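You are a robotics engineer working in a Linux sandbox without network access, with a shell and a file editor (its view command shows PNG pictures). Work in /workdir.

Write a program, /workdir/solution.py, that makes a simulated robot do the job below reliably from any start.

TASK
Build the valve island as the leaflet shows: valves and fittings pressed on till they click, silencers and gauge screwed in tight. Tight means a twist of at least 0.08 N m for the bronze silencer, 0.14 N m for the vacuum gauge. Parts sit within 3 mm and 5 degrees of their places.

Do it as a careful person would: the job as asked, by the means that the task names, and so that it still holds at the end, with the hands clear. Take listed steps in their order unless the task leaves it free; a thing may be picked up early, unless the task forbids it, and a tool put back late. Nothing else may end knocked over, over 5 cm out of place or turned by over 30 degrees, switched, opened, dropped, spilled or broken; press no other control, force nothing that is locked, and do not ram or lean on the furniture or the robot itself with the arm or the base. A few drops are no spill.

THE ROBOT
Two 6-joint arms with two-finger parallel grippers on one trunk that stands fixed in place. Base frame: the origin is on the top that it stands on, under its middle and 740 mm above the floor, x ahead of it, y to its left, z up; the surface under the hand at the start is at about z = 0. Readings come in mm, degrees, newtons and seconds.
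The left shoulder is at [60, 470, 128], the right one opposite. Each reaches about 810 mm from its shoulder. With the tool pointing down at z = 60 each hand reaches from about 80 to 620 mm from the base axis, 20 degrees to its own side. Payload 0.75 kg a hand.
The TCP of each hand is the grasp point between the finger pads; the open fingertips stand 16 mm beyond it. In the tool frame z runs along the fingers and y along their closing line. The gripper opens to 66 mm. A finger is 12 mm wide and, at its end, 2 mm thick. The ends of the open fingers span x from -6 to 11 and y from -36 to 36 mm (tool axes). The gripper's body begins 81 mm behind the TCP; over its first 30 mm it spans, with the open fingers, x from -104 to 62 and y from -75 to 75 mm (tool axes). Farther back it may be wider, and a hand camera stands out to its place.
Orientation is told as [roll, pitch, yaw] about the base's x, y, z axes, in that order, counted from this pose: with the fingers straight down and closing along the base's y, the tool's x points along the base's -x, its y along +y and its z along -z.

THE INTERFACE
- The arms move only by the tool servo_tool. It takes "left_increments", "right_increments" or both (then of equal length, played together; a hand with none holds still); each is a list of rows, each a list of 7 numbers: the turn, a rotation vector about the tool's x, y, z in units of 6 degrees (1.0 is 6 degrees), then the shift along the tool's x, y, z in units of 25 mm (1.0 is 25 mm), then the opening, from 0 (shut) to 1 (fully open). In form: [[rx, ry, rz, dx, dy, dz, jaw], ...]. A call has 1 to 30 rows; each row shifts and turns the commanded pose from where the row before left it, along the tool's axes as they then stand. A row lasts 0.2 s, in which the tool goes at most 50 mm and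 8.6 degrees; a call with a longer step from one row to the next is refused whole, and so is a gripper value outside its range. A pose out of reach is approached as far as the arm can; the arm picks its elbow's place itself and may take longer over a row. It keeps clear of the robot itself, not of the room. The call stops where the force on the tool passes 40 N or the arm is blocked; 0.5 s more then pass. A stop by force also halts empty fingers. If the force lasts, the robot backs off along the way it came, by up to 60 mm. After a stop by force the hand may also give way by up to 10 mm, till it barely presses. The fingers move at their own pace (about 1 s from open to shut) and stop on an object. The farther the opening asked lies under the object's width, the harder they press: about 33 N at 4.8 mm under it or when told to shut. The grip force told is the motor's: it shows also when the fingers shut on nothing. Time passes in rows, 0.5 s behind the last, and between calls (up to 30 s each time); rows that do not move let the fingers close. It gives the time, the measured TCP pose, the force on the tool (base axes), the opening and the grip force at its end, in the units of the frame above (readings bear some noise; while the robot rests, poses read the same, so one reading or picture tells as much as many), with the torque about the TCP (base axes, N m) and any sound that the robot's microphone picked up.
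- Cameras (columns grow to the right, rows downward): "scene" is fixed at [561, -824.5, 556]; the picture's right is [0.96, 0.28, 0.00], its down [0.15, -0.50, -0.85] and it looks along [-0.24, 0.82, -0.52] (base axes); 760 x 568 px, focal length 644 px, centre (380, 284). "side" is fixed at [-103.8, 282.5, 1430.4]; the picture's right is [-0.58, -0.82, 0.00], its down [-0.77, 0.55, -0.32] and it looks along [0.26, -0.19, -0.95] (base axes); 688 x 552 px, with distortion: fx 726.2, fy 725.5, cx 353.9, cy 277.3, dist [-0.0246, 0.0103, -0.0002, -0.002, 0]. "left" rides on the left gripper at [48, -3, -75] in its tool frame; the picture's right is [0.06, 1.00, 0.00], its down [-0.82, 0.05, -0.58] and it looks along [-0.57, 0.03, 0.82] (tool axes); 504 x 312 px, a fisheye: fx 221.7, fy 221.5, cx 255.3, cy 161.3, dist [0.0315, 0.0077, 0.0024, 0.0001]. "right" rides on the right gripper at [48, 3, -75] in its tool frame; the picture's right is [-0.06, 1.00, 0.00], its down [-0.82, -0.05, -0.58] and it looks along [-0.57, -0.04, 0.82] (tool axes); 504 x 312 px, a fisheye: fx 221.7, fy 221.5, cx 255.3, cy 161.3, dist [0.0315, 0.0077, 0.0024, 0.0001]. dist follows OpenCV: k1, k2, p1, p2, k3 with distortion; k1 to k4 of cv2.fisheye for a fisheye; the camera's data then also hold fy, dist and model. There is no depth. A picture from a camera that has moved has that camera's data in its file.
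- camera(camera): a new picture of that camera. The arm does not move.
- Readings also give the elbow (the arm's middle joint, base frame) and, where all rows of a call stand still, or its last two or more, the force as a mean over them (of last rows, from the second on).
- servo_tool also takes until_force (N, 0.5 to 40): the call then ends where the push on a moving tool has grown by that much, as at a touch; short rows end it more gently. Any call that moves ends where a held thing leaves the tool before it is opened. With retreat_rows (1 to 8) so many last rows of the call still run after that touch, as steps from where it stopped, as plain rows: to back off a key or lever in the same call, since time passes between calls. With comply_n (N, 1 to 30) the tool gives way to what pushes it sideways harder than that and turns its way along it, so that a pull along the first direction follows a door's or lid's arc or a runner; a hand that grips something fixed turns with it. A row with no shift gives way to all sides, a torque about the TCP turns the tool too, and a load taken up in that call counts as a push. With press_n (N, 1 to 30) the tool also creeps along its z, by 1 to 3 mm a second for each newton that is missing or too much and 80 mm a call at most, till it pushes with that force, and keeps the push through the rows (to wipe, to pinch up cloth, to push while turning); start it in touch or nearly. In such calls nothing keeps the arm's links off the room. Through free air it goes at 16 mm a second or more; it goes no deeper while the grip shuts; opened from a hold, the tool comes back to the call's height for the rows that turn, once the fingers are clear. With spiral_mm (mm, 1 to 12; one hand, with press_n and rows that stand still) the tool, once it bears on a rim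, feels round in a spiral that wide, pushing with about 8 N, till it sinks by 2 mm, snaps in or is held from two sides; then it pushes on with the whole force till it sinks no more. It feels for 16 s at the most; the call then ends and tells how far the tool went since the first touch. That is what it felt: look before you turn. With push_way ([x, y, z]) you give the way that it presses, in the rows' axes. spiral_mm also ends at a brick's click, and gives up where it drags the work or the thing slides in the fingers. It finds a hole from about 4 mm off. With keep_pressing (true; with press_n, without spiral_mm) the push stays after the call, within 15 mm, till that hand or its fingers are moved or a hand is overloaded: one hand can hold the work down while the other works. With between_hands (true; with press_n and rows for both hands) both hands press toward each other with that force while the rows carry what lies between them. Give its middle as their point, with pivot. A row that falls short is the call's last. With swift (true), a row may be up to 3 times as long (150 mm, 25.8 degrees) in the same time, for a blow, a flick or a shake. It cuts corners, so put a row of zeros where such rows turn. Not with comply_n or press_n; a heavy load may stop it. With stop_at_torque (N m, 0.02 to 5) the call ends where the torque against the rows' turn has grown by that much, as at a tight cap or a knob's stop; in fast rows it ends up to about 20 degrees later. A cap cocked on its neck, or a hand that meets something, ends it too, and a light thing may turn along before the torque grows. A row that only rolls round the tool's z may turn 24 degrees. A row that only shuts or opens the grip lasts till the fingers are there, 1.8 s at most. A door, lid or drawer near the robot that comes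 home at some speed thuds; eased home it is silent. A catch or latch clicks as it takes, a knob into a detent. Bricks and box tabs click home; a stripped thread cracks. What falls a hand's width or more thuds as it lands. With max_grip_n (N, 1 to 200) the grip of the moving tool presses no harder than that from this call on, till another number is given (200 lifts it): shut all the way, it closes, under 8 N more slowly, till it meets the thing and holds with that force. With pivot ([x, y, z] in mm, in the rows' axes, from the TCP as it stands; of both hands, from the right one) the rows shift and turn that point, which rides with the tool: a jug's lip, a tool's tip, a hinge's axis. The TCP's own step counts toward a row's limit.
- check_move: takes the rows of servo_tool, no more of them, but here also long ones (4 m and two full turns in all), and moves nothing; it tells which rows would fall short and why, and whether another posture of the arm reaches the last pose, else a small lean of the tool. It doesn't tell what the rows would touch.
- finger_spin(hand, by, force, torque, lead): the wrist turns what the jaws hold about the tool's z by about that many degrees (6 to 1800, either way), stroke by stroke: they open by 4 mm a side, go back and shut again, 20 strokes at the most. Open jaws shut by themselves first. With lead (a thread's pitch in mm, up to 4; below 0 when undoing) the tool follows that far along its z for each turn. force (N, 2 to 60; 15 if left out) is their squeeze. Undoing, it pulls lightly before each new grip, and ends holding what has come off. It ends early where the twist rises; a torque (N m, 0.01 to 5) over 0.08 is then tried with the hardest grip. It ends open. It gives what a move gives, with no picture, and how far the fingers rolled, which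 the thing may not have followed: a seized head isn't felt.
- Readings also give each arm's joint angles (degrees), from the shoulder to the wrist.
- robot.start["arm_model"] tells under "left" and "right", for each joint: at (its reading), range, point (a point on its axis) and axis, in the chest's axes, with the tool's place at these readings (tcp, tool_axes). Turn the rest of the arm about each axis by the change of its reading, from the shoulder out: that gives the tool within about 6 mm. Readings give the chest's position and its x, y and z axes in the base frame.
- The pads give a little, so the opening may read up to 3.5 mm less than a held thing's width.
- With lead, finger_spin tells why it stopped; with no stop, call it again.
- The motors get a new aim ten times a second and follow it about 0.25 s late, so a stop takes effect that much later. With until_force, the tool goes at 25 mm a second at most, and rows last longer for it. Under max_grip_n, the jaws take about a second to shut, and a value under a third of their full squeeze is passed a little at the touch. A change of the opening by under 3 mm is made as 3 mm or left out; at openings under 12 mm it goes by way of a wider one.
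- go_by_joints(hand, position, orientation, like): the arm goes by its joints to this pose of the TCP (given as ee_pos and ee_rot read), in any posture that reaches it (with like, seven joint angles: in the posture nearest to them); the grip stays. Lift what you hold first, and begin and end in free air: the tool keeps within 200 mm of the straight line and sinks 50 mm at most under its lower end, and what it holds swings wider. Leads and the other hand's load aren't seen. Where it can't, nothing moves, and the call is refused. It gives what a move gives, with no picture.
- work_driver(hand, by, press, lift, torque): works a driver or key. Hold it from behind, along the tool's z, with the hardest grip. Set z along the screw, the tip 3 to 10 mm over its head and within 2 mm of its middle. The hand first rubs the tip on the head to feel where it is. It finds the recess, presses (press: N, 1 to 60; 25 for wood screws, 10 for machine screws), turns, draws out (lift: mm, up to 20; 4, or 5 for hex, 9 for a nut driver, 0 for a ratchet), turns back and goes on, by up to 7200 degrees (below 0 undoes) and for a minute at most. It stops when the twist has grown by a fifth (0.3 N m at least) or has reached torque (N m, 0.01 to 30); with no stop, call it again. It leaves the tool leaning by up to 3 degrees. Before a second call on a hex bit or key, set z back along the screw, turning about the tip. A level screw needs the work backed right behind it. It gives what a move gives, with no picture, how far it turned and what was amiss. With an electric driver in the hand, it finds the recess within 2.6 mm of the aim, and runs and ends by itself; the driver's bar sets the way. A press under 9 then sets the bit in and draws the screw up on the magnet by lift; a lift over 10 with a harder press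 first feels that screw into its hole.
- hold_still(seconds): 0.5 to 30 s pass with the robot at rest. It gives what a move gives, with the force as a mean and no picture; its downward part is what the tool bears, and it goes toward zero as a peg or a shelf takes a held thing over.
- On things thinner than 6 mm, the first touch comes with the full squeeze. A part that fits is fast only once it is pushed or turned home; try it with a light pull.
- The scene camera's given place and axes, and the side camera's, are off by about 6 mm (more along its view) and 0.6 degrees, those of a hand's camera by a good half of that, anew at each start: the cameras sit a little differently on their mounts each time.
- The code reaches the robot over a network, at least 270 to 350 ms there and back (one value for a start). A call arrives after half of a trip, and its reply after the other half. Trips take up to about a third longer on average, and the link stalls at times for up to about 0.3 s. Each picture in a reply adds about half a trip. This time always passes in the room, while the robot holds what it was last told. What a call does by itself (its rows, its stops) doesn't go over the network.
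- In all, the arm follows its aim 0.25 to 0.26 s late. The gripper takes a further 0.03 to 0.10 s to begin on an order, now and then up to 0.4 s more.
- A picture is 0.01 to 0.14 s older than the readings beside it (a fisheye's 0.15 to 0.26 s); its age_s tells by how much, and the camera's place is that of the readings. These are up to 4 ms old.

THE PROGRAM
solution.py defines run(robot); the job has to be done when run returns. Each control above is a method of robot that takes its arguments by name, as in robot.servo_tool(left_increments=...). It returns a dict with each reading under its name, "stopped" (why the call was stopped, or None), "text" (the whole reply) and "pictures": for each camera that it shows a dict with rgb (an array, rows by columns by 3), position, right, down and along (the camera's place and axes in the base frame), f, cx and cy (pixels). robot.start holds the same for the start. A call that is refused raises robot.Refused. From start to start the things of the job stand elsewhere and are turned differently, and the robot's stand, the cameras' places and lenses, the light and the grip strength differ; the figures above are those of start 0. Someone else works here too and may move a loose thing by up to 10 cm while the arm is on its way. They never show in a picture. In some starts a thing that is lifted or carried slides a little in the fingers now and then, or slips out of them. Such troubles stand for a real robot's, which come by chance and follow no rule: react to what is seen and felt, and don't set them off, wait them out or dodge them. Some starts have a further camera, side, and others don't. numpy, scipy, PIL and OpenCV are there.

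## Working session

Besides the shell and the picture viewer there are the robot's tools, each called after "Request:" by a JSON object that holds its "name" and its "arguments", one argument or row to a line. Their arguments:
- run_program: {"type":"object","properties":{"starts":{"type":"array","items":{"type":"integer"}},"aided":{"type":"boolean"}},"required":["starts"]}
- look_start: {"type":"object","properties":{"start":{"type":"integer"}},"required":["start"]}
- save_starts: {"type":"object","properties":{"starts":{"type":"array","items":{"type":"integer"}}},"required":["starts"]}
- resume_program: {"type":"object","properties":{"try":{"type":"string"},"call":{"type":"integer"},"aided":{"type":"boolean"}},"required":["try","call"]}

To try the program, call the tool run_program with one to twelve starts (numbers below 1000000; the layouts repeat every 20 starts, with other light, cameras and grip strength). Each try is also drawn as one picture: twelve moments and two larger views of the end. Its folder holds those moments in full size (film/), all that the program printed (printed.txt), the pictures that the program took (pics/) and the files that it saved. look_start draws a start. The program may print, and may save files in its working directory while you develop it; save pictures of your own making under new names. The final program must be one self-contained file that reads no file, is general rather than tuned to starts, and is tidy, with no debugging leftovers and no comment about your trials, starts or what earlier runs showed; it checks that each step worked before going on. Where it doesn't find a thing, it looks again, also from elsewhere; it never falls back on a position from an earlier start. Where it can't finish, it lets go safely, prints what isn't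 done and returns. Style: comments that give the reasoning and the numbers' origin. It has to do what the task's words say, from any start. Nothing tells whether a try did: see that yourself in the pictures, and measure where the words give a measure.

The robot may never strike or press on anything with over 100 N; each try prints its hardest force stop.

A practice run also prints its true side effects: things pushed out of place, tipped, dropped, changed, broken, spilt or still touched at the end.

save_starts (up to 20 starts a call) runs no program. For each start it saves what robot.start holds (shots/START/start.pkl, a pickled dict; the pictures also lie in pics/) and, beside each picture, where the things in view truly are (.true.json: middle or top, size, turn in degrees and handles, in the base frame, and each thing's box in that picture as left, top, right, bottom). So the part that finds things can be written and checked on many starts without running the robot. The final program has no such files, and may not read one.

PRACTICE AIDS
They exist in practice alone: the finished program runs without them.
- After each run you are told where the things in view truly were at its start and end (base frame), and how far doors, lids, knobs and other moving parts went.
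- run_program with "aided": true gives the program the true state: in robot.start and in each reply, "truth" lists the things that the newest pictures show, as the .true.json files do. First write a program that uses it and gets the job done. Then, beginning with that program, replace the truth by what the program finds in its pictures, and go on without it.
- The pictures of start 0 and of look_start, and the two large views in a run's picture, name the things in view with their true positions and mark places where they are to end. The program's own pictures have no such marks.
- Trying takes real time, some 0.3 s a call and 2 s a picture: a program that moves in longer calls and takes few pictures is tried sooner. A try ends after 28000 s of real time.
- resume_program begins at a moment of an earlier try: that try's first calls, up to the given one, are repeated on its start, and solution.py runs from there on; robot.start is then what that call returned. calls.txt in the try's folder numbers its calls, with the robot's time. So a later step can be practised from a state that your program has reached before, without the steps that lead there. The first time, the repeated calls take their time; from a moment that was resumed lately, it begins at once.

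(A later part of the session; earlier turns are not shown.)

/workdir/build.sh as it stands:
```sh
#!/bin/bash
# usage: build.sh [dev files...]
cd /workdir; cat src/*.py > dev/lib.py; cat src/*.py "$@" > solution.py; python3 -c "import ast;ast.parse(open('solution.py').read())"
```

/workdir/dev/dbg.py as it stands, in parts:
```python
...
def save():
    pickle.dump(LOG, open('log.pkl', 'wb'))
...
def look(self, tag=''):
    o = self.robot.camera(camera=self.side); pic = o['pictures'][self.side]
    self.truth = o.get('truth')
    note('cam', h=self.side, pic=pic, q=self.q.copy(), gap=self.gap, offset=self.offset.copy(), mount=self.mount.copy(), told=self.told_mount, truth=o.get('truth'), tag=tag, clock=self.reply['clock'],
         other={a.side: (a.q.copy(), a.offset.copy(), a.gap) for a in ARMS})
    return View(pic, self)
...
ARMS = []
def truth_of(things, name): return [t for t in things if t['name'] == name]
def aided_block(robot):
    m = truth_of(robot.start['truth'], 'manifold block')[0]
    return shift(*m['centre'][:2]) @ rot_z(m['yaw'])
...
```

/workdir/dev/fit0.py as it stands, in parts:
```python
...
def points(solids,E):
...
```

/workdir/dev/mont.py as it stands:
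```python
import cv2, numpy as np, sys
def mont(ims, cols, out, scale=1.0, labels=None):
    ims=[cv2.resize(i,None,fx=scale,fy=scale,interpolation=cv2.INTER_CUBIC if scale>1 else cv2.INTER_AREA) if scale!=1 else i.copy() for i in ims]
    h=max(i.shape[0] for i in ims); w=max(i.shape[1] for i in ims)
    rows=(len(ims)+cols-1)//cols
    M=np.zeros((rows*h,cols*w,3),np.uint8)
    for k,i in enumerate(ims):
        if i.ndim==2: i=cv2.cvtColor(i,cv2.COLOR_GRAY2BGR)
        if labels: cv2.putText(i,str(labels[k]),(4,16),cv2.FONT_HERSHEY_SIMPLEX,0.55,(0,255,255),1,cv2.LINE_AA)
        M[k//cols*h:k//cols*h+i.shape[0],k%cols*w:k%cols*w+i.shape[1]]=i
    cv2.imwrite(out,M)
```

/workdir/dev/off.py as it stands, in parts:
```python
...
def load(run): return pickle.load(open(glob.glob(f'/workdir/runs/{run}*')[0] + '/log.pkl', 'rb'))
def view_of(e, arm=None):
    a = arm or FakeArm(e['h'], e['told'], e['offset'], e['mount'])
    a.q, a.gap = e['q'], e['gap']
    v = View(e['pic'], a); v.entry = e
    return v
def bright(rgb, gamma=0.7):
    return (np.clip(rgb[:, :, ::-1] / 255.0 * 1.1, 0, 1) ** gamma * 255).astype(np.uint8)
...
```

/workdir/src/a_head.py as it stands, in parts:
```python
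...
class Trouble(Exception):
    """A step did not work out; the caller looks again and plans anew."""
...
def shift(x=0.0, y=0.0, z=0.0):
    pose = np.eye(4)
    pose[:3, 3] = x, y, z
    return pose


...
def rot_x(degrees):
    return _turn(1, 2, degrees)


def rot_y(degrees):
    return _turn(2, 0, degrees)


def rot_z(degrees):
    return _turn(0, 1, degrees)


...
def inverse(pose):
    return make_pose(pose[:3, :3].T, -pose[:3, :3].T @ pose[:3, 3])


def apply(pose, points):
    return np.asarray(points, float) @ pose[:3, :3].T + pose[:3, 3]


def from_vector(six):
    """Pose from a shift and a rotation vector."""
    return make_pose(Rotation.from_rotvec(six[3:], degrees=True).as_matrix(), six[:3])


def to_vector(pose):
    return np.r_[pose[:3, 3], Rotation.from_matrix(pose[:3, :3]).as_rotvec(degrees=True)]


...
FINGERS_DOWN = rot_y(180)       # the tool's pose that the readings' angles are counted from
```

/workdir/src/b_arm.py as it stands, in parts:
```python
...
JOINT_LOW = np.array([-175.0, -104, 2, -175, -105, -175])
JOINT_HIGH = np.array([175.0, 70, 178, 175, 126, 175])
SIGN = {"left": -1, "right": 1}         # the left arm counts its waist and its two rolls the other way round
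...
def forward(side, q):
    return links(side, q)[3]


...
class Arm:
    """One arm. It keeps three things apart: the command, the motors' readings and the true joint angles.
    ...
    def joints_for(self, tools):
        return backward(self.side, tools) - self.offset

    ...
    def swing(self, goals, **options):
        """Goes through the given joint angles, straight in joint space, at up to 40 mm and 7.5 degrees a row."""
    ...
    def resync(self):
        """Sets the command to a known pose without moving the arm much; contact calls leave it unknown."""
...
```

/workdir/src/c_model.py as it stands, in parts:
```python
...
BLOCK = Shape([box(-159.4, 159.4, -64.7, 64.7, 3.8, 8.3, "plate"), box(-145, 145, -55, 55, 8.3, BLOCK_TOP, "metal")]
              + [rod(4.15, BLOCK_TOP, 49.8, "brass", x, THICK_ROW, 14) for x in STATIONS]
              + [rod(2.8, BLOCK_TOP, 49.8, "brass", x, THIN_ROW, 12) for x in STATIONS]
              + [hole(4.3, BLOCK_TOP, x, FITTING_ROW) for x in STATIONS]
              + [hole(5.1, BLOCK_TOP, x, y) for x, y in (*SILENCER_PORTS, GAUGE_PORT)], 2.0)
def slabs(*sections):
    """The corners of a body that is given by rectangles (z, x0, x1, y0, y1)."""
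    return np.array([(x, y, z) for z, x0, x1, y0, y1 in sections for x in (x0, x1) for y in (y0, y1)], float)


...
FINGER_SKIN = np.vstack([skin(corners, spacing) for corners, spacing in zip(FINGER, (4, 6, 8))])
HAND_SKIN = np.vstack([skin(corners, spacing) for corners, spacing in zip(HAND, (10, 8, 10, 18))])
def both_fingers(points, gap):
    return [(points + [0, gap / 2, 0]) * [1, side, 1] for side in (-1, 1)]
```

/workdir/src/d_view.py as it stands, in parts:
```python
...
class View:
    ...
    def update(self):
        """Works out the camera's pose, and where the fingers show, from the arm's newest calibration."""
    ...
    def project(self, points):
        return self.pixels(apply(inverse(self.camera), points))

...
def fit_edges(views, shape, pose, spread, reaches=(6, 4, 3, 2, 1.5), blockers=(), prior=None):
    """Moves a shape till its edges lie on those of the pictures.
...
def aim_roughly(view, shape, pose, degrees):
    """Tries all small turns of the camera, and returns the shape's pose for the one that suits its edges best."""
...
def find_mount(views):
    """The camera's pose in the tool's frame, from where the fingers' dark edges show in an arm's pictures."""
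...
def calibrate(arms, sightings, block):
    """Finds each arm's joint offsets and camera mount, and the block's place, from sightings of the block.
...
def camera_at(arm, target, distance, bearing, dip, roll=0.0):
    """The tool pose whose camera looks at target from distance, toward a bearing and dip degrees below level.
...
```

View /workdir/tmp/a.png

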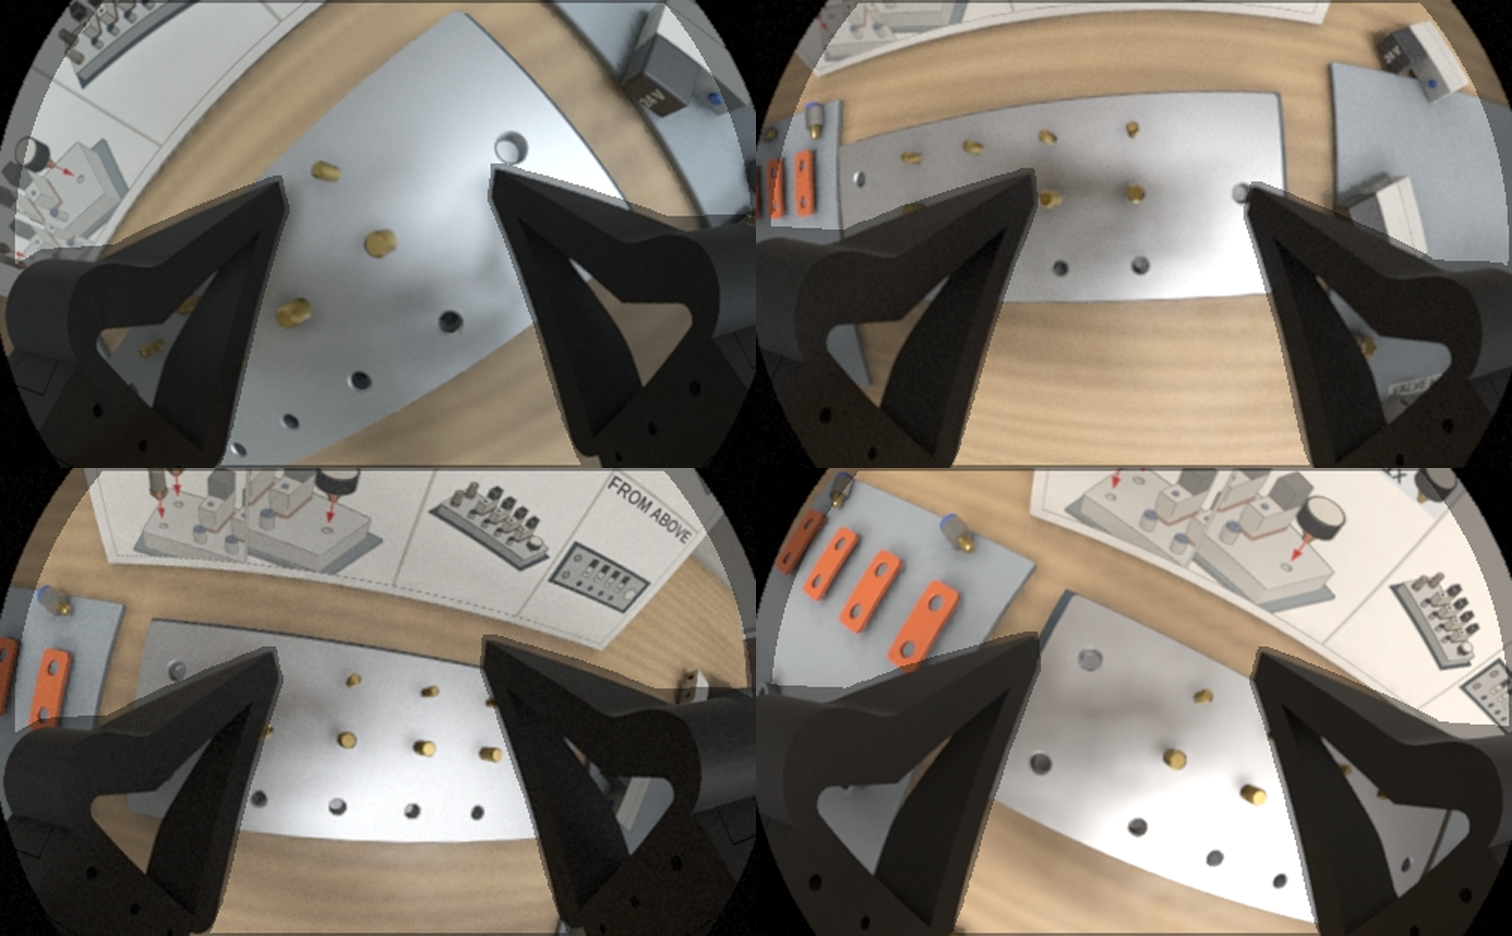

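```bash
cd /workdir && cat > src/e_room.py <<'E'


# ---------------------------------------------------------------- keeping clear

def within_range(q):
    """Whether joint angles keep 4 degrees from the limits, and the arm off its stretched and its wrist's dead pose."""
    with np.errstate(invalid="ignore"):
        return (((q > JOINT_LOW + 4) & (q < JOINT_HIGH - 4)).all(-1) & (q[..., 2] > 27) & (q[..., 4] > 12)
                & (np.abs(q[..., 3]) < 130))


class Room:
    """All that stands on the bench as a map of heights. What is clear at one height is then clear above it, too."""

    CELL, CORNER, CELLS = 2.0, np.array([-200.0, -1000.0]), (520, 1000)
    # The margins (mm) of the grades of clearance: fingers sideways and downward, then the rest of the hand.
    GRADES = ((2, 0.4, 4, 3), (4, 0.6, 6, 6), (6, 0.8, 10, 10))
    UNDER_WAY = (14, 18, 20, 20)

    def __init__(self, bodies):
        self.heights, self.grown = np.zeros(self.CELLS, np.float32), {}
        for corners in bodies:
            cells = (corners[:, :2] - self.CORNER) / self.CELL
            covered = np.zeros(self.CELLS, np.uint8)
            cv2.fillConvexPoly(covered, cv2.convexHull(np.int32(cells[:, ::-1] * 8)), 1, shift=3)
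            where = cv2.findNonZero(covered)
            if where is not None:
                j, i = where.reshape(-1, 2).T
                roofs = ConvexHull(corners, qhull_options="QJ").equations
                roofs = np.unique(roofs[roofs[:, 2] > 0.3].round(3), axis=0)
                tops = -((np.c_[i, j] * self.CELL + self.CORNER) @ roofs[:, :2].T + roofs[:, 3]) / roofs[:, 2]
                self.heights[i, j] = np.maximum(self.heights[i, j], tops.min(1, initial=corners[:, 2].max()))

    def height(self, points, margin=0):
        """The greatest height within margin of each point."""
        if margin not in self.grown:
            reach = np.arange(-int(margin / self.CELL), int(margin / self.CELL) + 1) * self.CELL
            self.grown[margin] = cv2.dilate(self.heights, np.uint8(np.hypot(reach, reach[:, None]) < margin + 0.9))
        i, j = (np.clip((points[..., k] - self.CORNER[k]) / self.CELL + 0.5, 0, self.CELLS[k] - 1).astype(int) for k in (0, 1))
        return self.grown[margin][i, j]

    def headroom(self, tools, points, margin):
        """For each pose, how far points that ride with it stay above all within margin of them."""
        found = []
        for part in np.array_split(np.float32(tools).reshape(-1, 4, 4), np.size(tools) // 4000 + 1):
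            placed = np.float32(points) @ part[:, :3, :3].transpose(0, 2, 1) + part[:, None, :3, 3]
            found.append((placed[..., 2] - self.height(placed, margin)).min(1))
        return np.concatenate(found)

    def clear(self, tools, gap, margins, load=None):
        """For each tool pose, whether the hand (and the points of its load) keep the margins."""
        tools = np.reshape(tools, (-1, 4, 4))
        fingers = np.vstack(both_fingers(FINGER_SKIN, gap) + ([] if load is None else [load]))
        good = self.headroom(tools, HAND_SKIN, margins[2]) > margins[3]
        good[good] = self.headroom(tools[good], fingers, margins[0]) > margins[1]
        return good

    def grade(self, tools, gap):
        """For each tool pose the number of the widest grade of clearance that it keeps; 0 for none."""
        grades = np.zeros(len(tools), int)
        for number, margins in enumerate(self.GRADES):
            left = np.flatnonzero(grades == number)
            grades[left] += self.clear(tools[left], gap, margins)
        return grades

    def route(self, arm, goal, load=None):
        """Joint angles to pass on the way to goal. The shoulder lifts the hand as far as is needed, at either end."""
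        def is_clear(start, end, margins):
            count = int(np.abs((end - start) * [1, 1, 1, 0.5, 0.5, 0.3]).max() / 1.5) + 2
            tools = np.array([forward(arm.side, q + arm.offset) for q in np.linspace(start, end, count)])
            return self.clear(tools, arm.gap, margins, load).all()

        lifts = (0, 4, 8, 13, 20, 30, 45)
        raised = [{lift: q - [0, lift, 0, 0, 0, 0] for lift in lifts} for q in (arm.q, goal)]
        for first, last in sorted(((a, b) for a in lifts for b in lifts), key=lambda pair: sum(pair) + 0.1 * max(pair)):
            if is_clear(raised[0][first], raised[1][last], self.UNDER_WAY):
                return [raised[0][first]] * (first > 0) + [raised[1][last]] * (last > 0) + [goal]
        raise Trouble("no free way")

    def travel(self, arm, goal, load=None, rest=1):
        if not arm.swing(self.route(arm, goal, load), rest=rest):
            raise Trouble("the arm was stopped on its way")
E
cat > dev/common.py <<'E'
CAL = {}
def dev_room(robot, block, things):
    c = block[:3, 3]
    bodies = [apply(block, s.corners) for s in BLOCK.solids if s.colour != 'hole']
    bodies.append(slabs((0, 495, 760, c[1] - 240, c[1] + 240), (330, 700, 760, c[1] - 240, c[1] + 240)))
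    bodies.append(slabs((0, 690, 800, -990, 990), (900, 690, 800, -990, 990)))
    bodies.append(slabs((0, -100, 90, -80, 80), (900, -100, 90, -80, 80)))
    bodies.append(slabs((0, 200, 650, -990, c[1] - 500), (95, 200, 650, -990, c[1] - 500)))
    for s in (-1, 1): bodies.append(slabs((0, 240, 510, c[1] + s * 185, c[1] + s * 450), (8, 240, 510, c[1] + s * 185, c[1] + s * 450)))
    for t in things:
        if t['name'] != 'manifold block':
            x, y, z = t['centre']; r = max(t['size']) * 0.55
            bodies.append(slabs((0, x - r, x + r, y - r, y + r), (2 * z, x - r, x + r, y - r, y + r)))
    return Room(bodies)
def all_truth(robot):
    return list(robot.start['truth'])
def view_poses(arm, room, target, count, distances, dips=(35, 50, 65, 80, 95), spread=0, rng=np.random.default_rng(0), margins=Room.UNDER_WAY, up=0):
    tools, feats = [], []
    for k in range(1500):
        d, b, dip, roll = rng.uniform(*distances), rng.uniform(-180, 180), rng.choice(dips), rng.choice([0, 0, 0, 60, -60, 180, 120, -120])
        t = camera_at(arm, np.add(target, [0, rng.uniform(*spread) if spread else 0, 0]), d, b, dip, roll) @ arm.mount @ rot_x(-up) @ inverse(arm.mount)
        tools.append(t); feats.append((rot_z(b) @ rot_y(dip))[:3, 0])
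    tools, feats = np.array(tools), np.array(feats); q = arm.joints_for(tools); ok = within_range(q) & (np.abs(q[:, 3]) < 75)
    ok[ok] = room.clear(tools[ok], arm.gap, margins)
    q, feats = q[ok], feats[ok]
    if not len(q): return []
    F = np.c_[feats * 100, q * [0, 0, 0, .5, .5, .3]]
    chosen = [int(np.argmin(feats[:, 2]))]
    while len(chosen) < min(count, len(q)): chosen.append(int(np.linalg.norm(F[:, None] - F[chosen], axis=2).min(1).argmax()))
    out, at = [], arm.q
    while chosen:
        k = min(chosen, key=lambda k: np.abs((q[k] - at) * [2, 2, 2, 1, 1, 1]).max()); chosen.remove(k); out.append(q[k]); at = q[k]
    return out
def park_of(a): return a.joints_for(shift(230, -SIGN[a.side] * 440, 230) @ FINGERS_DOWN)
def dev_start(robot, key=None):
    L, R = Arm(robot, 'left'), Arm(robot, 'right'); ARMS[:] = [L, R]
    things = all_truth(robot); block = aided_block(robot); sight = []
    room = dev_room(robot, block, things)
    for a in (L, R): a.resync()
    room.travel(L, park_of(L))
    key = tuple(np.round(robot.start['right_joint angles'], 0))
    if key in CAL:
        c = CAL[key]; block = from_vector(np.array(c['block']))
        for a in (L, R): a.offset, a.mount = np.array(c[a.side][0]), from_vector(np.array(c[a.side][1]))
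        return L, R, block, dev_room(robot, block, things), things
    for a in (R, L):
        views = []
        for k, q in enumerate(view_poses(a, room, [*block[:2, 3], 36], 9, (140, 220), spread=(0, -90 * SIGN[a.side]) if a is L else (-90, 0))):
            a.jaw = (1, 0.6)[k % 2]
            room.travel(a, q); views.append(a.look('cal'))
        a.jaw = 1.0
        a.mount = a.finger_mount = find_mount(views)
        for k, v in enumerate(views):
            v.update(); p = aim_roughly(v, BLOCK, block, 7 if k < 3 else 2); p, sh, cov = fit_edges([v], BLOCK, p, (10, 10, 10, 5, 5, 5), (6, 5, 4, 3, 2, 2, 1.5))
            print(a.side, v.q, round(sh, 2))
            if sh > 0.5:
                sight.append((v, inverse(v.camera) @ p, cov))
                if k < 4 or k == len(views) - 1: block, m = calibrate([L, R], sight, block)
        room.travel(a, park_of(a))
    print(m)
    r4 = lambda v: [round(float(x), 3) for x in v]
    print('CAL[%r] = %r' % (tuple(float(k) for k in key), dict(block=r4(to_vector(block)), **{a.side: (r4(a.offset), r4(to_vector(a.mount))) for a in (L, R)})))
    return L, R, block, dev_room(robot, block, things), things
def run(robot):
    try: run2(robot)
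    except Exception:
        import traceback; print(traceback.format_exc())
    finally: save(); print(' ' * 3000)
E
cat > dev/e4.py <<'E'
def run2(robot):
    L,R,block,room,things=dev_start(robot)
    for a,names in ((R,('solenoid valve','bronze silencer','vacuum gauge')),(L,('valve seal','push-in fitting'))):
        v=a.look('park')
        for t in a.truth:
            if not any(np.allclose(t['centre'],u['centre'],atol=3) for u in things): things.append(t)
        room=dev_room(robot,block,things)
        for name in names:
            ts=sorted(truth_of(things,name),key=lambda t:np.hypot(t['centre'][0]-330,t['centre'][1]+SIGN[a.side]*300))
            for t in ts[:2 if name in('solenoid valve','push-in fitting') else 1]:
                for q in view_poses(a,room,t['centre'],7,(95,135),(20,35,50,70,90),margins=(6,5,10,10),up=17):
                    try: room.travel(a,q)
                    except Trouble as e: print(e); continue
                    a.look((name,t['centre']))
        room.travel(a,park_of(a))
E
python3 - <<'E'
import numpy as np
import sys; sys.path.insert(0,'/workdir/dev')
E
./build.sh dev/dbg.py dev/common.py dev/e4.py; python3 - <<'E'
import json,glob
for s in (0,9):
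    seen={}
    for f in glob.glob(f'/workdir/shots/{s}/pics/*.true.json'):
        j=json.load(open(f)); 
        for t in (j if isinstance(j,list) else j.get('things',j)): seen[tuple(t['centre'])]=t
    for t in seen.values(): print(s,t)
E
```

```text
0 {'name': 'manifold block', 'centre': [401.0, 42.0, 25.0], 'size': [320.0, 130.0, 50.0], 'yaw': -88.0, 'tilt': 0, 'foot_top_z': [0.0, 50.0], 'box': [82, 58, 264, 147]}
0 {'name': 'valve seal', 'centre': [430.0, 433.0, 18.0], 'size': [24.0, 56.0, 4.0], 'yaw': -90.0, 'tilt': 0, 'foot_top_z': [16.0, 20.0], 'box': [371, 131, 386, 144]}
0 {'name': 'valve seal', 'centre': [430.0, 377.0, 18.0], 'size': [24.0, 56.0, 4.0], 'yaw': -90.0, 'tilt': 0, 'foot_top_z': [16.0, 20.0], 'box': [348, 126, 361, 134]}
0 {'name': 'valve seal', 'centre': [430.0, 321.0, 18.0], 'size': [24.0, 56.0, 4.0], 'yaw': -90.0, 'tilt': 0, 'foot_top_z': [16.0, 20.0], 'box': [313, 123, 332, 151]}
0 {'name': 'valve seal', 'centre': [430.0, 265.0, 18.0], 'size': [24.0, 56.0, 4.0], 'yaw': -90.0, 'tilt': 0, 'foot_top_z': [16.0, 20.0], 'box': [285, 119, 304, 148]}
0 {'name': 'solenoid valve', 'centre': [386.0, -184.0, 19.0], 'size': [22.0, 56.0, 54.0], 'yaw': 108.0, 'tilt': 90, 'foot_top_z': [8.0, 30.0], 'box': [47, 81, 86, 120]}
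0 {'name': 'push-in fitting', 'centre': [524.0, 449.0, 8.0], 'size': [16.0, 16.0, 31.0], 'yaw': -91.0, 'tilt': 90, 'foot_top_z': [0.0, 16.0]}
0 {'name': 'solenoid valve', 'centre': [509.0, -233.0, 18.0], 'size': [22.0, 56.0, 54.0], 'yaw': 0.0, 'tilt': 85, 'foot_top_z': [0.0, 35.0], 'box': [53, 136, 82, 157]}
0 {'name': 'push-in fitting', 'centre': [483.0, 252.0, 16.0], 'size': [16.0, 16.0, 31.0], 'yaw': 174.0, 'tilt': 90, 'foot_top_z': [8.0, 24.0], 'box': [277, 149, 286, 165]}
0 {'name': 'solenoid valve', 'centre': [255.0, -334.0, 19.0], 'size': [22.0, 56.0, 54.0], 'yaw': 99.0, 'tilt': 90, 'foot_top_z': [8.0, 30.0], 'box': [0, 21, 30, 66]}
0 {'name': 'push-in fitting', 'centre': [486.0, 345.0, 16.0], 'size': [16.0, 16.0, 31.0], 'yaw': -112.0, 'tilt': 90, 'foot_top_z': [8.0, 24.0], 'box': [319, 158, 334, 167]}
0 {'name': 'solenoid valve', 'centre': [216.0, -250.0, 15.0], 'size': [22.0, 56.0, 54.0], 'yaw': 180.0, 'tilt': 99, 'foot_top_z': [-1.0, 31.0], 'box': [6, -8, 54, 50]}
0 {'name': 'push-in fitting', 'centre': [258.0, 304.0, 16.0], 'size': [16.0, 16.0, 31.0], 'yaw': -142.0, 'tilt': 90, 'foot_top_z': [8.0, 24.0], 'box': [331, 27, 348, 50]}
0 {'name': 'bronze silencer', 'centre': [240.0, -172.0, 18.0], 'size': [23.0, 20.0, 46.0], 'yaw': 76.0, 'tilt': 91, 'foot_top_z': [5.0, 31.0], 'box': [42, 6, 69, 45]}
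0 {'name': 'bronze silencer', 'centre': [304.0, -169.0, 18.0], 'size': [23.0, 20.0, 46.0], 'yaw': 170.0, 'tilt': 91, 'foot_top_z': [7.0, 29.0], 'box': [50, 47, 77, 70]}
0 {'name': 'vacuum gauge', 'centre': [532.0, -374.0, 21.0], 'size': [42.0, 42.0, 42.0], 'yaw': 90.0, 'tilt': 90, 'foot_top_z': [-4.0, 45.0], 'box': [29, 145, 45, 162]}
9 {'name': 'manifold block', 'centre': [368.0, 100.0, 25.0], 'size': [320.0, 130.0, 50.0], 'yaw': -89.0, 'tilt': 0, 'foot_top_z': [0.0, 50.0], 'box': [103, 69, 277, 145]}
9 {'name': 'valve seal', 'centre': [430.0, 483.0, 18.0], 'size': [24.0, 56.0, 4.0], 'yaw': -90.0, 'tilt': 0, 'foot_top_z': [16.0, 20.0], 'box': [375, 130, 389, 148]}
9 {'name': 'valve seal', 'centre': [430.0, 427.0, 18.0], 'size': [24.0, 56.0, 4.0], 'yaw': -90.0, 'tilt': 0, 'foot_top_z': [16.0, 20.0], 'box': [354, 129, 366, 139]}
9 {'name': 'valve seal', 'centre': [430.0, 371.0, 18.0], 'size': [24.0, 56.0, 4.0], 'yaw': -90.0, 'tilt': 0, 'foot_top_z': [16.0, 20.0]}
9 {'name': 'valve seal', 'centre': [430.0, 315.0, 18.0], 'size': [24.0, 56.0, 4.0], 'yaw': -90.0, 'tilt': 0, 'foot_top_z': [16.0, 20.0], 'box': [297, 127, 312, 155]}
9 {'name': 'solenoid valve', 'centre': [412.0, -115.0, 19.0], 'size': [22.0, 56.0, 54.0], 'yaw': -3.0, 'tilt': 90, 'foot_top_z': [8.0, 30.0], 'box': [81, 117, 114, 146]}
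9 {'name': 'push-in fitting', 'centre': [403.0, 541.0, 8.0], 'size': [16.0, 16.0, 31.0], 'yaw': -145.0, 'tilt': 90, 'foot_top_z': [0.0, 16.0], 'box': [399, 124, 408, 138]}
9 {'name': 'solenoid valve', 'centre': [414.0, -194.0, 35.0], 'size': [22.0, 56.0, 54.0], 'yaw': -90.0, 'tilt': 0, 'foot_top_z': [8.0, 62.0], 'box': [58, 126, 82, 158]}
9 {'name': 'push-in fitting', 'centre': [232.0, 322.0, 10.0], 'size': [16.0, 16.0, 31.0], 'yaw': -174.0, 'tilt': 102, 'foot_top_z': [-1.0, 21.0], 'box': [311, 22, 323, 42]}
9 {'name': 'solenoid valve', 'centre': [203.0, -240.0, 16.0], 'size': [22.0, 56.0, 54.0], 'yaw': 180.0, 'tilt': 85, 'foot_top_z': [0.0, 33.0], 'box': [15, 24, 52, 77]}
9 {'name': 'push-in fitting', 'centre': [276.0, 410.0, 16.0], 'size': [16.0, 16.0, 31.0], 'yaw': 144.0, 'tilt': 90, 'foot_top_z': [8.0, 24.0], 'box': [354, 55, 372, 74]}
9 {'name': 'solenoid valve', 'centre': [427.0, -336.0, 19.0], 'size': [22.0, 56.0, 54.0], 'yaw': -64.0, 'tilt': 90, 'foot_top_z': [8.0, 30.0], 'box': [30, 134, 38, 144]}
9 {'name': 'push-in fitting', 'centre': [484.0, 156.0, 8.0], 'size': [16.0, 16.0, 31.0], 'yaw': 59.0, 'tilt': 90, 'foot_top_z': [0.0, 16.0], 'box': [214, 156, 229, 167]}
9 {'name': 'bronze silencer', 'centre': [492.0, -206.0, 16.0], 'size': [23.0, 20.0, 46.0], 'yaw': 127.0, 'tilt': 107, 'foot_top_z': [-3.0, 35.0]}
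9 {'name': 'bronze silencer', 'centre': [504.0, -339.0, 10.0], 'size': [23.0, 20.0, 46.0], 'yaw': -49.0, 'tilt': 91, 'foot_top_z': [-1.0, 21.0]}
9 {'name': 'vacuum gauge', 'centre': [283.0, -137.0, 29.0], 'size': [42.0, 42.0, 42.0], 'yaw': -131.0, 'tilt': 0, 'foot_top_z': [8.0, 50.0], 'box': [52, 68, 79, 97]}
```

Request:
{"name": "run_program", "arguments": {
  "starts": [0,9,4,12],
  "aided": true
}}

```text
start 0: the program ran to its end; ended at 407 s after 149 calls; force stops 0; side effects: none; picture: runs/007_start0/film.png
truly, at the start (base frame, mm): manifold block middle [401.0, 42.0, 25.0], turned -88.0 degrees; valve seal middle [430.0, 433.0, 18.0], turned -90.0 degrees; valve seal middle [430.0, 377.0, 18.0], turned -90.0 degrees; valve seal middle [430.0, 321.0, 18.0], turned -90.0 degrees; valve seal middle [430.0, 265.0, 18.0], turned -90.0 degrees; solenoid valve middle [386.0, -184.0, 19.0], turned 108.0 degrees; push-in fitting middle [524.0, 449.0, 8.0], turned -91.0 degrees; solenoid valve middle [509.0, -233.0, 18.0], turned 0.0 degrees; push-in fitting middle [483.0, 252.0, 16.0], turned 174.0 degrees; solenoid valve middle [255.0, -334.0, 19.0], turned 99.0 degrees; push-in fitting middle [486.0, 345.0, 16.0], turned -112.0 degrees; solenoid valve middle [216.0, -250.0, 15.0], turned 180.0 degrees; push-in fitting middle [258.0, 304.0, 16.0], turned -142.0 degrees; bronze silencer middle [240.0, -172.0, 18.0], turned 76.0 degrees; bronze silencer middle [304.0, -169.0, 18.0], turned 170.0 degrees; vacuum gauge middle [532.0, -374.0, 21.0], turned 90.0 degrees
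truly, at the end (base frame, mm): manifold block middle [401.0, 42.0, 25.0], turned -88.0 degrees; valve seal middle [430.0, 433.0, 18.0], turned -90.0 degrees; valve seal middle [430.0, 377.0, 18.0], turned -90.0 degrees; valve seal middle [430.0, 321.0, 18.0], turned -90.0 degrees; valve seal middle [430.0, 265.0, 18.0], turned -90.0 degrees; solenoid valve middle [386.0, -184.0, 19.0], turned 108.0 degrees; push-in fitting middle [524.0, 449.0, 8.0], turned -91.0 degrees; solenoid valve middle [509.0, -233.0, 18.0], turned 0.0 degrees; push-in fitting middle [483.0, 252.0, 16.0], turned 174.0 degrees; solenoid valve middle [255.0, -334.0, 19.0], turned 99.0 degrees; push-in fitting middle [486.0, 345.0, 16.0], turned -112.0 degrees; solenoid valve middle [216.0, -250.0, 15.0], turned 180.0 degrees; push-in fitting middle [258.0, 304.0, 16.0], turned -142.0 degrees; bronze silencer middle [240.0, -172.0, 18.0], turned 76.0 degrees; bronze silencer middle [304.0, -169.0, 18.0], turned 170.0 degrees; vacuum gauge middle [532.0, -374.0, 21.0], turned 90.0 degrees

start 9: the program ran to its end; ended at 418 s after 152 calls; force stops 0; side effects: none; picture: runs/007_start9/film.png
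truly, at the start (base frame, mm): manifold block middle [368.0, 100.0, 25.0], turned -89.0 degrees; valve seal middle [430.0, 483.0, 18.0], turned -90.0 degrees; valve seal middle [430.0, 427.0, 18.0], turned -90.0 degrees; valve seal middle [430.0, 371.0, 18.0], turned -90.0 degrees; valve seal middle [430.0, 315.0, 18.0], turned -90.0 degrees; solenoid valve middle [412.0, -115.0, 19.0], turned -3.0 degrees; push-in fitting middle [403.0, 541.0, 8.0], turned -145.0 degrees; solenoid valve middle [414.0, -194.0, 35.0], turned -90.0 degrees; push-in fitting middle [232.0, 322.0, 10.0], turned -174.0 degrees; solenoid valve middle [203.0, -240.0, 16.0], turned 180.0 degrees; push-in fitting middle [276.0, 410.0, 16.0], turned 144.0 degrees; solenoid valve middle [427.0, -336.0, 19.0], turned -64.0 degrees; push-in fitting middle [484.0, 156.0, 8.0], turned 59.0 degrees; bronze silencer middle [492.0, -206.0, 16.0], turned 127.0 degrees; bronze silencer middle [504.0, -339.0, 10.0], turned -49.0 degrees; vacuum gauge middle [283.0, -137.0, 29.0], turned -131.0 degrees
truly, at the end (base frame, mm): manifold block middle [368.0, 100.0, 25.0], turned -89.0 degrees; valve seal middle [430.0, 483.0, 18.0], turned -90.0 degrees; valve seal middle [430.0, 427.0, 18.0], turned -90.0 degrees; valve seal middle [430.0, 371.0, 18.0], turned -90.0 degrees; valve seal middle [430.0, 315.0, 18.0], turned -90.0 degrees; solenoid valve middle [412.0, -115.0, 19.0], turned -3.0 degrees; push-in fitting middle [403.0, 541.0, 8.0], turned -145.0 degrees; solenoid valve middle [414.0, -194.0, 35.0], turned -90.0 degrees; push-in fitting middle [232.0, 322.0, 10.0], turned -174.0 degrees; solenoid valve middle [203.0, -240.0, 16.0], turned 180.0 degrees; push-in fitting middle [276.0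, 410.0, 16.0], turned 144.0 degrees; solenoid valve middle [427.0, -336.0, 19.0], turned -64.0 degrees; push-in fitting middle [484.0, 156.0, 8.0], turned 59.0 degrees; bronze silencer middle [492.0, -206.0, 16.0], turned 127.0 degrees; bronze silencer middle [504.0, -339.0, 10.0], turned -49.0 degrees; vacuum gauge middle [283.0, -137.0, 29.0], turned -131.0 degrees

start 4: the program ran to its end; ended at 421 s after 150 calls; force stops 1, the hardest at 49 N; side effects: none; picture: runs/007_start4/film.png
truly, at the start (base frame, mm): manifold block middle [403.0, -11.0, 25.0], turned -90.0 degrees; valve seal middle [427.0, 383.0, 18.0], turned -95.0 degrees; valve seal middle [421.0, 327.0, 18.0], turned -95.0 degrees; valve seal middle [416.0, 272.0, 18.0], turned -95.0 degrees; valve seal middle [411.0, 216.0, 18.0], turned -95.0 degrees; solenoid valve middle [486.0, -416.0, 17.0], turned 0.0 degrees; push-in fitting middle [478.0, 374.0, 16.0], turned 120.0 degrees; solenoid valve middle [249.0, -248.0, 19.0], turned 5.0 degrees; push-in fitting middle [228.0, 131.0, 8.0], turned -69.0 degrees; solenoid valve middle [396.0, -411.0, 19.0], turned -90.0 degrees; push-in fitting middle [226.0, 203.0, 16.0], turned -48.0 degrees; solenoid valve middle [379.0, -242.0, 19.0], turned 61.0 degrees; push-in fitting middle [473.0, 228.0, 16.0], turned 156.0 degrees; bronze silencer middle [231.0, -357.0, 18.0], turned 111.0 degrees; bronze silencer middle [235.0, -304.0, 18.0], turned -108.0 degrees; vacuum gauge middle [314.0, -372.0, 29.0], turned -56.0 degrees
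truly, at the end (base frame, mm): manifold block middle [403.0, -11.0, 25.0], turned -90.0 degrees; valve seal middle [427.0, 383.0, 18.0], turned -95.0 degrees; valve seal middle [421.0, 327.0, 18.0], turned -95.0 degrees; valve seal middle [416.0, 272.0, 18.0], turned -95.0 degrees; valve seal middle [411.0, 216.0, 18.0], turned -95.0 degrees; solenoid valve middle [486.0, -416.0, 17.0], turned 0.0 degrees; push-in fitting middle [478.0, 374.0, 16.0], turned 120.0 degrees; solenoid valve middle [249.0, -248.0, 19.0], turned 5.0 degrees; push-in fitting middle [228.0, 131.0, 8.0], turned -69.0 degrees; solenoid valve middle [396.0, -411.0, 19.0], turned -90.0 degrees; push-in fitting middle [226.0, 203.0, 16.0], turned -48.0 degrees; solenoid valve middle [379.0, -242.0, 19.0], turned 61.0 degrees; push-in fitting middle [473.0, 228.0, 16.0], turned 156.0 degrees; bronze silencer middle [231.0, -357.0, 18.0], turned 111.0 degrees; bronze silencer middle [235.0, -304.0, 18.0], turned -108.0 degrees; vacuum gauge middle [314.0, -372.0, 29.0], turned -56.0 degrees

start 12: the program ran to its end; ended at 400 s after 145 calls; force stops 0; side effects: none; picture: runs/007_start12/film.png
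truly, at the start (base frame, mm): manifold block middle [395.0, -56.0, 25.0], turned -83.0 degrees; valve seal middle [409.0, 340.0, 18.0], turned -88.0 degrees; valve seal middle [411.0, 284.0, 18.0], turned -88.0 degrees; valve seal middle [413.0, 228.0, 18.0], turned -88.0 degrees; valve seal middle [416.0, 172.0, 18.0], turned -88.0 degrees; solenoid valve middle [373.0, -472.0, 19.0], turned -176.0 degrees; push-in fitting middle [486.0, 347.0, 10.0], turned -37.0 degrees; solenoid valve middle [377.0, -308.0, 19.0], turned 68.0 degrees; push-in fitting middle [245.0, 181.0, 16.0], turned 103.0 degrees; solenoid valve middle [459.0, -483.0, 19.0], turned -86.0 degrees; push-in fitting middle [247.0, 243.0, 16.0], turned 97.0 degrees; solenoid valve middle [224.0, -351.0, 18.0], turned -176.0 degrees; push-in fitting middle [468.0, 155.0, 16.0], turned 127.0 degrees; bronze silencer middle [482.0, -309.0, 18.0], turned -42.0 degrees; bronze silencer middle [224.0, -485.0, 10.0], turned 21.0 degrees; vacuum gauge middle [221.0, -280.0, 19.0], turned -141.0 degrees
truly, at the end (base frame, mm): manifold block middle [395.0, -56.0, 25.0], turned -83.0 degrees; valve seal middle [409.0, 340.0, 18.0], turned -88.0 degrees; valve seal middle [411.0, 284.0, 18.0], turned -88.0 degrees; valve seal middle [413.0, 228.0, 18.0], turned -88.0 degrees; valve seal middle [416.0, 172.0, 18.0], turned -88.0 degrees; solenoid valve middle [373.0, -472.0, 19.0], turned -176.0 degrees; push-in fitting middle [486.0, 347.0, 10.0], turned -37.0 degrees; solenoid valve middle [377.0, -308.0, 19.0], turned 68.0 degrees; push-in fitting middle [245.0, 181.0, 16.0], turned 103.0 degrees; solenoid valve middle [459.0, -483.0, 19.0], turned -86.0 degrees; push-in fitting middle [247.0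, 243.0, 16.0], turned 97.0 degrees; solenoid valve middle [224.0, -351.0, 18.0], turned -176.0 degrees; push-in fitting middle [468.0, 155.0, 16.0], turned 127.0 degrees; bronze silencer middle [482.0, -309.0, 18.0], turned -42.0 degrees; bronze silencer middle [224.0, -485.0, 10.0], turned 21.0 degrees; vacuum gauge middle [221.0, -280.0, 19.0], turned -141.0 degrees
```

```bash
cd /workdir; for d in runs/007*; do echo $d; stat -c %y $d/log.pkl; cat $d/printed.txt | cut -c1-420; done
```

```text
runs/007_start0
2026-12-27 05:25:17.517280479 +0000
right [ 73.3   39.21  69.61 -43.54  85.69  19.73] 0.8
right [ 51.78  24.87  85.42   6.72  51.   -21.38] 0.75
right [  75.14   62.98   26.78  -63.    102.57 -125.61] 0.75
right [  53.33   47.86   41.22   -7.27   83.96 -137.  ] 0.84
right [  56.02   19.85   98.79  -22.7    22.91 -165.79] 0.84
right [  34.28   18.54  101.36   52.45   32.62 -168.38] 0.83
right [ 31.22  37.52  73.51  70.22  64.19 112.72] 0.86
right [ 49.3   24.62  85.89  25.49  34.68 137.82] 0.84
right [ 75.72  38.83  67.79 -47.24  58.21 168.55] 0.8
left [44.88 11.75 96.88 23.26 48.11 82.81] 0.76
left [ 32.36  17.62  88.58  24.89  52.42 170.79] 0.9
left [ 62.95  41.73  51.41 -17.74  95.72 112.68] 0.82
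left [ 47.9   52.57  27.67  -1.52 104.3  154.5 ] 0.79
left [ 32.07  12.89 112.77  58.33  48.26 -16.8 ] 0.79
left [ 62.42  28.29  74.2  -38.15  65.72 -97.38] 0.83
left [  33.79   41.86   54.21   19.42   86.78 -103.95] 0.85
left [  62.88   45.92   46.69  -35.62   89.99 -160.69] 0.76
left [ 60.69   5.97 123.35 -65.88  20.12 169.83] 0.85
[1.43 0.98 0.89 1.14 0.95 1.03 0.79 0.76 1.29 1.36 1.21 1.77 0.82 0.67 2.5  0.87 0.91 1.51]
CAL[(54.0, 25.0, 0.0, 55.0, 0.0, 100.0, 53.0)] = {'block': [406.696, 40.923, 0.0, 0.0, 0.0, -87.695], 'left': ([0.65, 0.09, -0.225, -1.153, -2.269, 2.895], [47.388, -4.142, -71.919, -28.444, -26.303, 83.616]), 'right': ([0.426, -0.004, 0.133, -1.581, -1.797, -2.527], [47.223, 1.624, -75.475, -26.976, -28.51, 90.428])}
                                                                                                                                                                                                                                                                                                                                                                                                                                    
runs/007_start12
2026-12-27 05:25:25.869280104 +0000
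right [ 61.05  47.48  43.78 -16.12  99.91 122.31] 0.83
right [ 21.25  25.59  92.99  51.99  60.3  164.69] 0.86
right [ 45.27  12.24  96.71   6.69  41.79 163.5 ] 0.88
right [ 57.29  11.76 106.51 -18.7   48.61  52.2 ] 0.84
right [ 34.76   7.44 117.48  70.12  37.59  49.24] 0.86
right [ 41.41  14.81 102.76  14.53  46.38 -45.68] 0.78
right [  51.28   13.37  101.86  -24.51   39.31 -120.28] 0.89
right [  77.9    29.72   86.47  -67.14   75.58 -108.78] 0.86
right [  36.32   52.56   37.01   16.64  101.24 -127.08] 0.79
left [44.48 21.65 97.72 54.28 43.18 -1.5 ] 0.81
left [ 49.74  38.35  58.35   3.23  79.56 -47.56] 0.8
left [  67.92   52.92   29.79  -35.68   84.88 -104.96] 0.91
left [  77.47   57.99   41.79  -64.7    78.92 -126.27] 0.84
left [  35.8    26.53   89.67   50.41   40.   -170.87] 0.88
left [53.97 29.35 68.73 20.51 58.41 86.07] 0.8
left [ 73.51  24.02  92.07 -47.91  35.1  156.43] 0.87
left [ 49.06  21.65  93.51  39.09  18.5  157.61] 0.93
left [ 52.61  47.52  39.23   2.03  83.05 164.11] 0.87
[1.38 1.52 2.92 1.35 0.78 0.91 2.44 1.84 1.34 2.47 0.86 2.76 1.01 0.44 0.5  1.1  0.86 1.08]
CAL[(52.0, 16.0, 0.0, 64.0, 0.0, 100.0, 52.0)] = {'block': [395.905, -57.256, 0.0, 0.0, 0.0, -83.096], 'left': ([0.615, -0.076, 0.054, -1.106, -1.277, 1.054], [53.451, -3.275, -75.07, -28.539, -26.258, 83.544]), 'right': ([0.856, 0.174, -0.491, -2.3, -0.056, -2.323], [43.119, 1.575, -71.174, -26.95, -28.732, 90.402])}
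the arm was stopped on its way
the arm was stopped on its way
the arm was stopped on its way
                                                                                                                                                                                                                                                                                                                                                                                                                                    
runs/007_start4
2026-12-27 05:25:36.581279623 +0000
right [ 68.99  13.8  111.32 -54.1   58.97  16.6 ] 0.81
right [ 38.82  12.89  99.48  16.25  53.07 -52.77] 0.79
right [  30.34   35.46   65.54   19.63   83.42 -109.34] 0.78
right [  50.43   15.83  105.27  -12.7    18.7  -153.7 ] 0.82
right [  75.8    54.41   45.31  -62.76   91.08 -119.6 ] 0.8
right [ 36.78  13.98 113.99  75.2   33.99  46.3 ] 0.85
right [ 48.69  18.62  86.23   3.82  45.03 169.23] 0.89
right [ 26.    30.02  84.81  51.    59.64 170.42] 0.79
right [ 67.2   15.29 110.42 -60.27  29.4  171.51] 0.88
left [53.04 17.3  95.25  0.15 47.39 -3.77] 0.81
left [52.3  22.22 78.8  20.22 54.89 87.44] 0.78
left [ 42.38  19.34 104.3   69.54  21.42 119.65] 0.91
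left [ 52.83  47.86  42.2    1.18  79.73 168.65] 0.8
left [ 65.61  13.03 113.34 -60.08  24.95 166.51] 0.89
left [ 65.81  39.36  55.19 -36.51  74.21 -99.69] 0.91
left [  41.75   44.59   45.4     4.53   91.7  -115.23] 0.83
left [  66.52   52.95   31.5   -35.7    94.27 -168.89] 0.75
left [  31.43   11.9   111.64   55.82   27.05 -169.78] 0.87
[1.17 0.99 0.95 0.56 0.79 1.12 1.01 0.4  1.78 0.96 0.8  0.88 0.7  0.82 2.61 0.68 0.68 0.7 ]
CAL[(60.0, 14.0, 0.0, 62.0, 0.0, 105.0, 60.0)] = {'block': [400.208, -13.102, 0.0, -0.0, -0.0, -90.478], 'left': ([-0.772, -0.09, -0.174, 2.803, 0.965, -1.69], [44.662, -5.216, -70.733, -27.923, -26.234, 83.317]), 'right': ([0.628, 0.259, -0.148, -2.188, 1.162, -1.406], [48.143, 4.058, -76.372, -26.948, -28.515, 90.123])}
the arm was stopped on its way
the arm was stopped on its way
                                                                                                                                                                                                                                                                                                                                                                                                                                    
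runs/007_start9
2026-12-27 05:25:31.349279858 +0000
right [ 78.57  51.1   46.5  -41.19 101.19  19.11] 0.86
right [ 59.21  30.24  76.28   2.91  54.15 -11.98] 0.73
right [ 76.46  34.04  82.23 -71.3   50.61 -83.1 ] 0.81
right [  69.26   46.98   40.5   -26.7    78.42 -165.42] 0.83
right [  58.37   54.87   27.89   -9.36   93.51 -113.55] 0.9
right [  43.55   20.39   98.41   45.4    27.22 -155.49] 0.83
right [ 38.71  38.98  71.27  71.32  57.89 115.7 ] 0.87
right [ 56.73  29.29  77.97  16.6   35.22 151.29] 0.87
right [ 72.11  35.87  68.58 -31.91  53.49 165.64] 0.81
left [ 26.82   3.56 126.07  59.82  50.19 -24.08] 0.81
left [  25.6    20.7    90.16   20.06   73.21 -109.06] 0.81
left [ 63.31  15.61  94.49 -40.41  60.49 -91.5 ] 0.88
left [  72.67   31.71   80.67  -46.89   75.31 -165.96] 0.79
left [  36.07   47.66   44.7    10.43  104.32 -151.34] 0.83
left [ 67.79  19.78  90.91 -21.02  70.71  93.94] 0.83
left [ 48.18  16.43  98.38   6.2   40.8  163.72] 0.84
left [ 21.49  19.23 100.89  53.78  55.51 167.6 ] 0.84
left [ 52.01  49.71  38.39  -8.95 109.51 149.89] 0.71
[0.84 0.67 1.   0.72 1.55 0.86 1.01 0.5  0.75 1.53 1.22 1.58 1.58 0.63 2.01 0.47 0.52 0.5 ]
CAL[(63.0, 35.0, 0.0, 40.0, 0.0, 106.0, 63.0)] = {'block': [363.767, 100.426, 0.0, 0.0, 0.0, -88.018], 'left': ([-0.685, -0.252, -0.069, 1.07, 2.116, -3.033], [48.93, -2.962, -75.329, -27.944, -26.457, 83.38]), 'right': ([1.009, -0.027, 0.402, -2.031, -0.723, -1.257], [47.728, 2.641, -73.509, -26.794, -28.114, 90.543])}
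the arm was stopped on its way
the arm was stopped on its way
                                                                                                                                                                                                                                                                                                                                                                                                                                    
```

```bash
cd /workdir && grep -h '^CAL' runs/007*/printed.txt > dev/cal.py; cat > tmp/s1.py <<'E'
import sys; sys.path.insert(0,'dev')
from off import *
for s in (0,4,9,12):
    L=load(f'007_start{s}'); prev={}
    for e in L:
        if e['kind']=='call':
            r=e['reply']; extra=[l for l in r['text'].split('\n') if not l.startswith(('left_','right_','chest','clock','stops so')) and 'joints allow' not in l]
            if r['stopped'] or extra: print(s,e['h'],r['clock'],r['stopped'],extra,'\n   from',prev.get(e['h']),'at',e['q'],'goal',e['command'],r[e['h']+'_ee_pos'],r[e['h']+'_ee_rot'])
            prev[e['h']]=e['q']
E
python3 tmp/s1.py
cat > tmp/s2.py <<'E'
import sys; sys.path.insert(0,'dev')
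from off import *
name=sys.argv[1]; box=int(sys.argv[2]); ims=[]
for s in sys.argv[3].split(','):
    for e in load(f'007_start{s}'):
        if e['kind']=='cam' and e['tag'][0]==name:
            v=view_of(e); c=v.project(np.array(e['tag'][1]))
            ims.append(cv2.resize(cv2.getRectSubPix(bright(v.rgb,0.8),(box,box),tuple(np.round(c)+0.5)),(280,280),interpolation=cv2.INTER_CUBIC))
mont(ims[:28],7,sys.argv[4],labels=list(range(28)))
E
python3 tmp/s2.py 'solenoid valve' 170 0,9 tmp/a.png; python3 tmp/s2.py 'push-in fitting' 90 0,9 tmp/b.png
```

```text
4 right 234.2 None ["right hand out of reach, approached as far as the arm can: row 13 (row 13: the arm would meet the robot's body; short by 8.0 mm and 7.0 degrees)"] 
   from [ -10.41  -13.91  162.6    70.21   56.42 -143.79] at [  18.92  -28.99  155.09   35.99   61.01 -143.32] goal [  85.55    3.54  137.51  -40.43   71.25 -142.13] [163.0, -326.2, 71.3] [-17.0, -26.3, 146.4]
4 right 245.3 stopped in row 23 (right hand): the force on the tool passed its limit at 49 N (the readings are from after the stop); the commanded pose is now the measured one ['stopped in row 23 (right hand): the force on the tool passed its limit at 49 N (the readings are from after the stop); the commanded pose is now the measured one'] 
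   from [  28.07  -21.98  145.15   -9.09   38.35 -150.89] at [ -17.41   -3.37  141.21   62.01   64.51 -140.88] goal [ -17.68    1.81  141.8    61.77   63.55 -142.56] [334.9, -389.4, 88.1] [-11.5, -52.0, 88.9]
9 left 369.1 None ["left hand out of reach, approached as far as the arm can: row 19 (row 19: the arm would meet the robot's body; short by 7.0 mm and 6.0 degrees)"] 
   from [  24.73   24.01  109.88   15.21   93.71 -166.16] at [ -12.37  -23.01  165.09   67.55   55.24 -144.78] goal [ -14.51  -15.87  168.07   71.52   53.12 -145.23] [231.7, 352.2, 62.5] [14.6, -48.4, -89.1]
9 left 371.6 None ["left hand out of reach, approached as far as the arm can: row 7 (row 7: the arm would meet the robot's body; short by 5.0 mm and 2.0 degrees)"] 
   from [ -12.37  -23.01  165.09   67.55   55.24 -144.78] at [ -31.31  -12.48  163.52   73.84   52.42 -148.49] goal [ -30.71   -9.89  162.42   73.33   52.24 -147.52] [274.9, 422.7, 43.3] [6.9, -49.9, -60.0]
12 right 183.5 None ["right hand out of reach, approached as far as the arm can: row 8 (row 8: the arm would meet the robot's body; short by 6.0 mm and 2.0 degrees)"] 
   from [ -19.28    0.01  146.3    44.55   74.05 -152.37] at [  -2.59  -24.98  150.03   31.     71.43 -153.48] goal [ 101.12  -37.36  173.52  -56.2    60.09 -161.9 ] [196.0, -378.5, 83.5] [-15.4, -28.4, 140.4]
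12 right 186.3 None ["right hand out of reach, approached as far as the arm can: row 8 (row 8: the arm would meet the robot's body; short by 10.0 mm and 6.0 degrees)"] 
   from [  -2.59  -24.98  150.03   31.     71.43 -153.48] at [   9.31  -47.69  152.48   21.22   70.88 -123.51] goal [110.26 -29.72 174.1  -57.72  63.9  138.2 ] [174.0, -382.1, 110.6] [-14.3, -15.2, 128.5]
12 right 264.8 None ["right hand out of reach, approached as far as the arm can: row 22 (row 22: the arm would meet the robot's body; short by 2.0 mm and 7.0 degrees)"] 
   from [  17.44  -21.59  156.43   55.8    43.86 -110.5 ] at [  55.88  -56.72  162.78   -8.29   44.93 -135.98] goal [  92.21  -29.5   169.1   -70.81   44.83 -166.22] [170.7, -342.9, 86.3] [-15.0, 26.1, -167.3]
```

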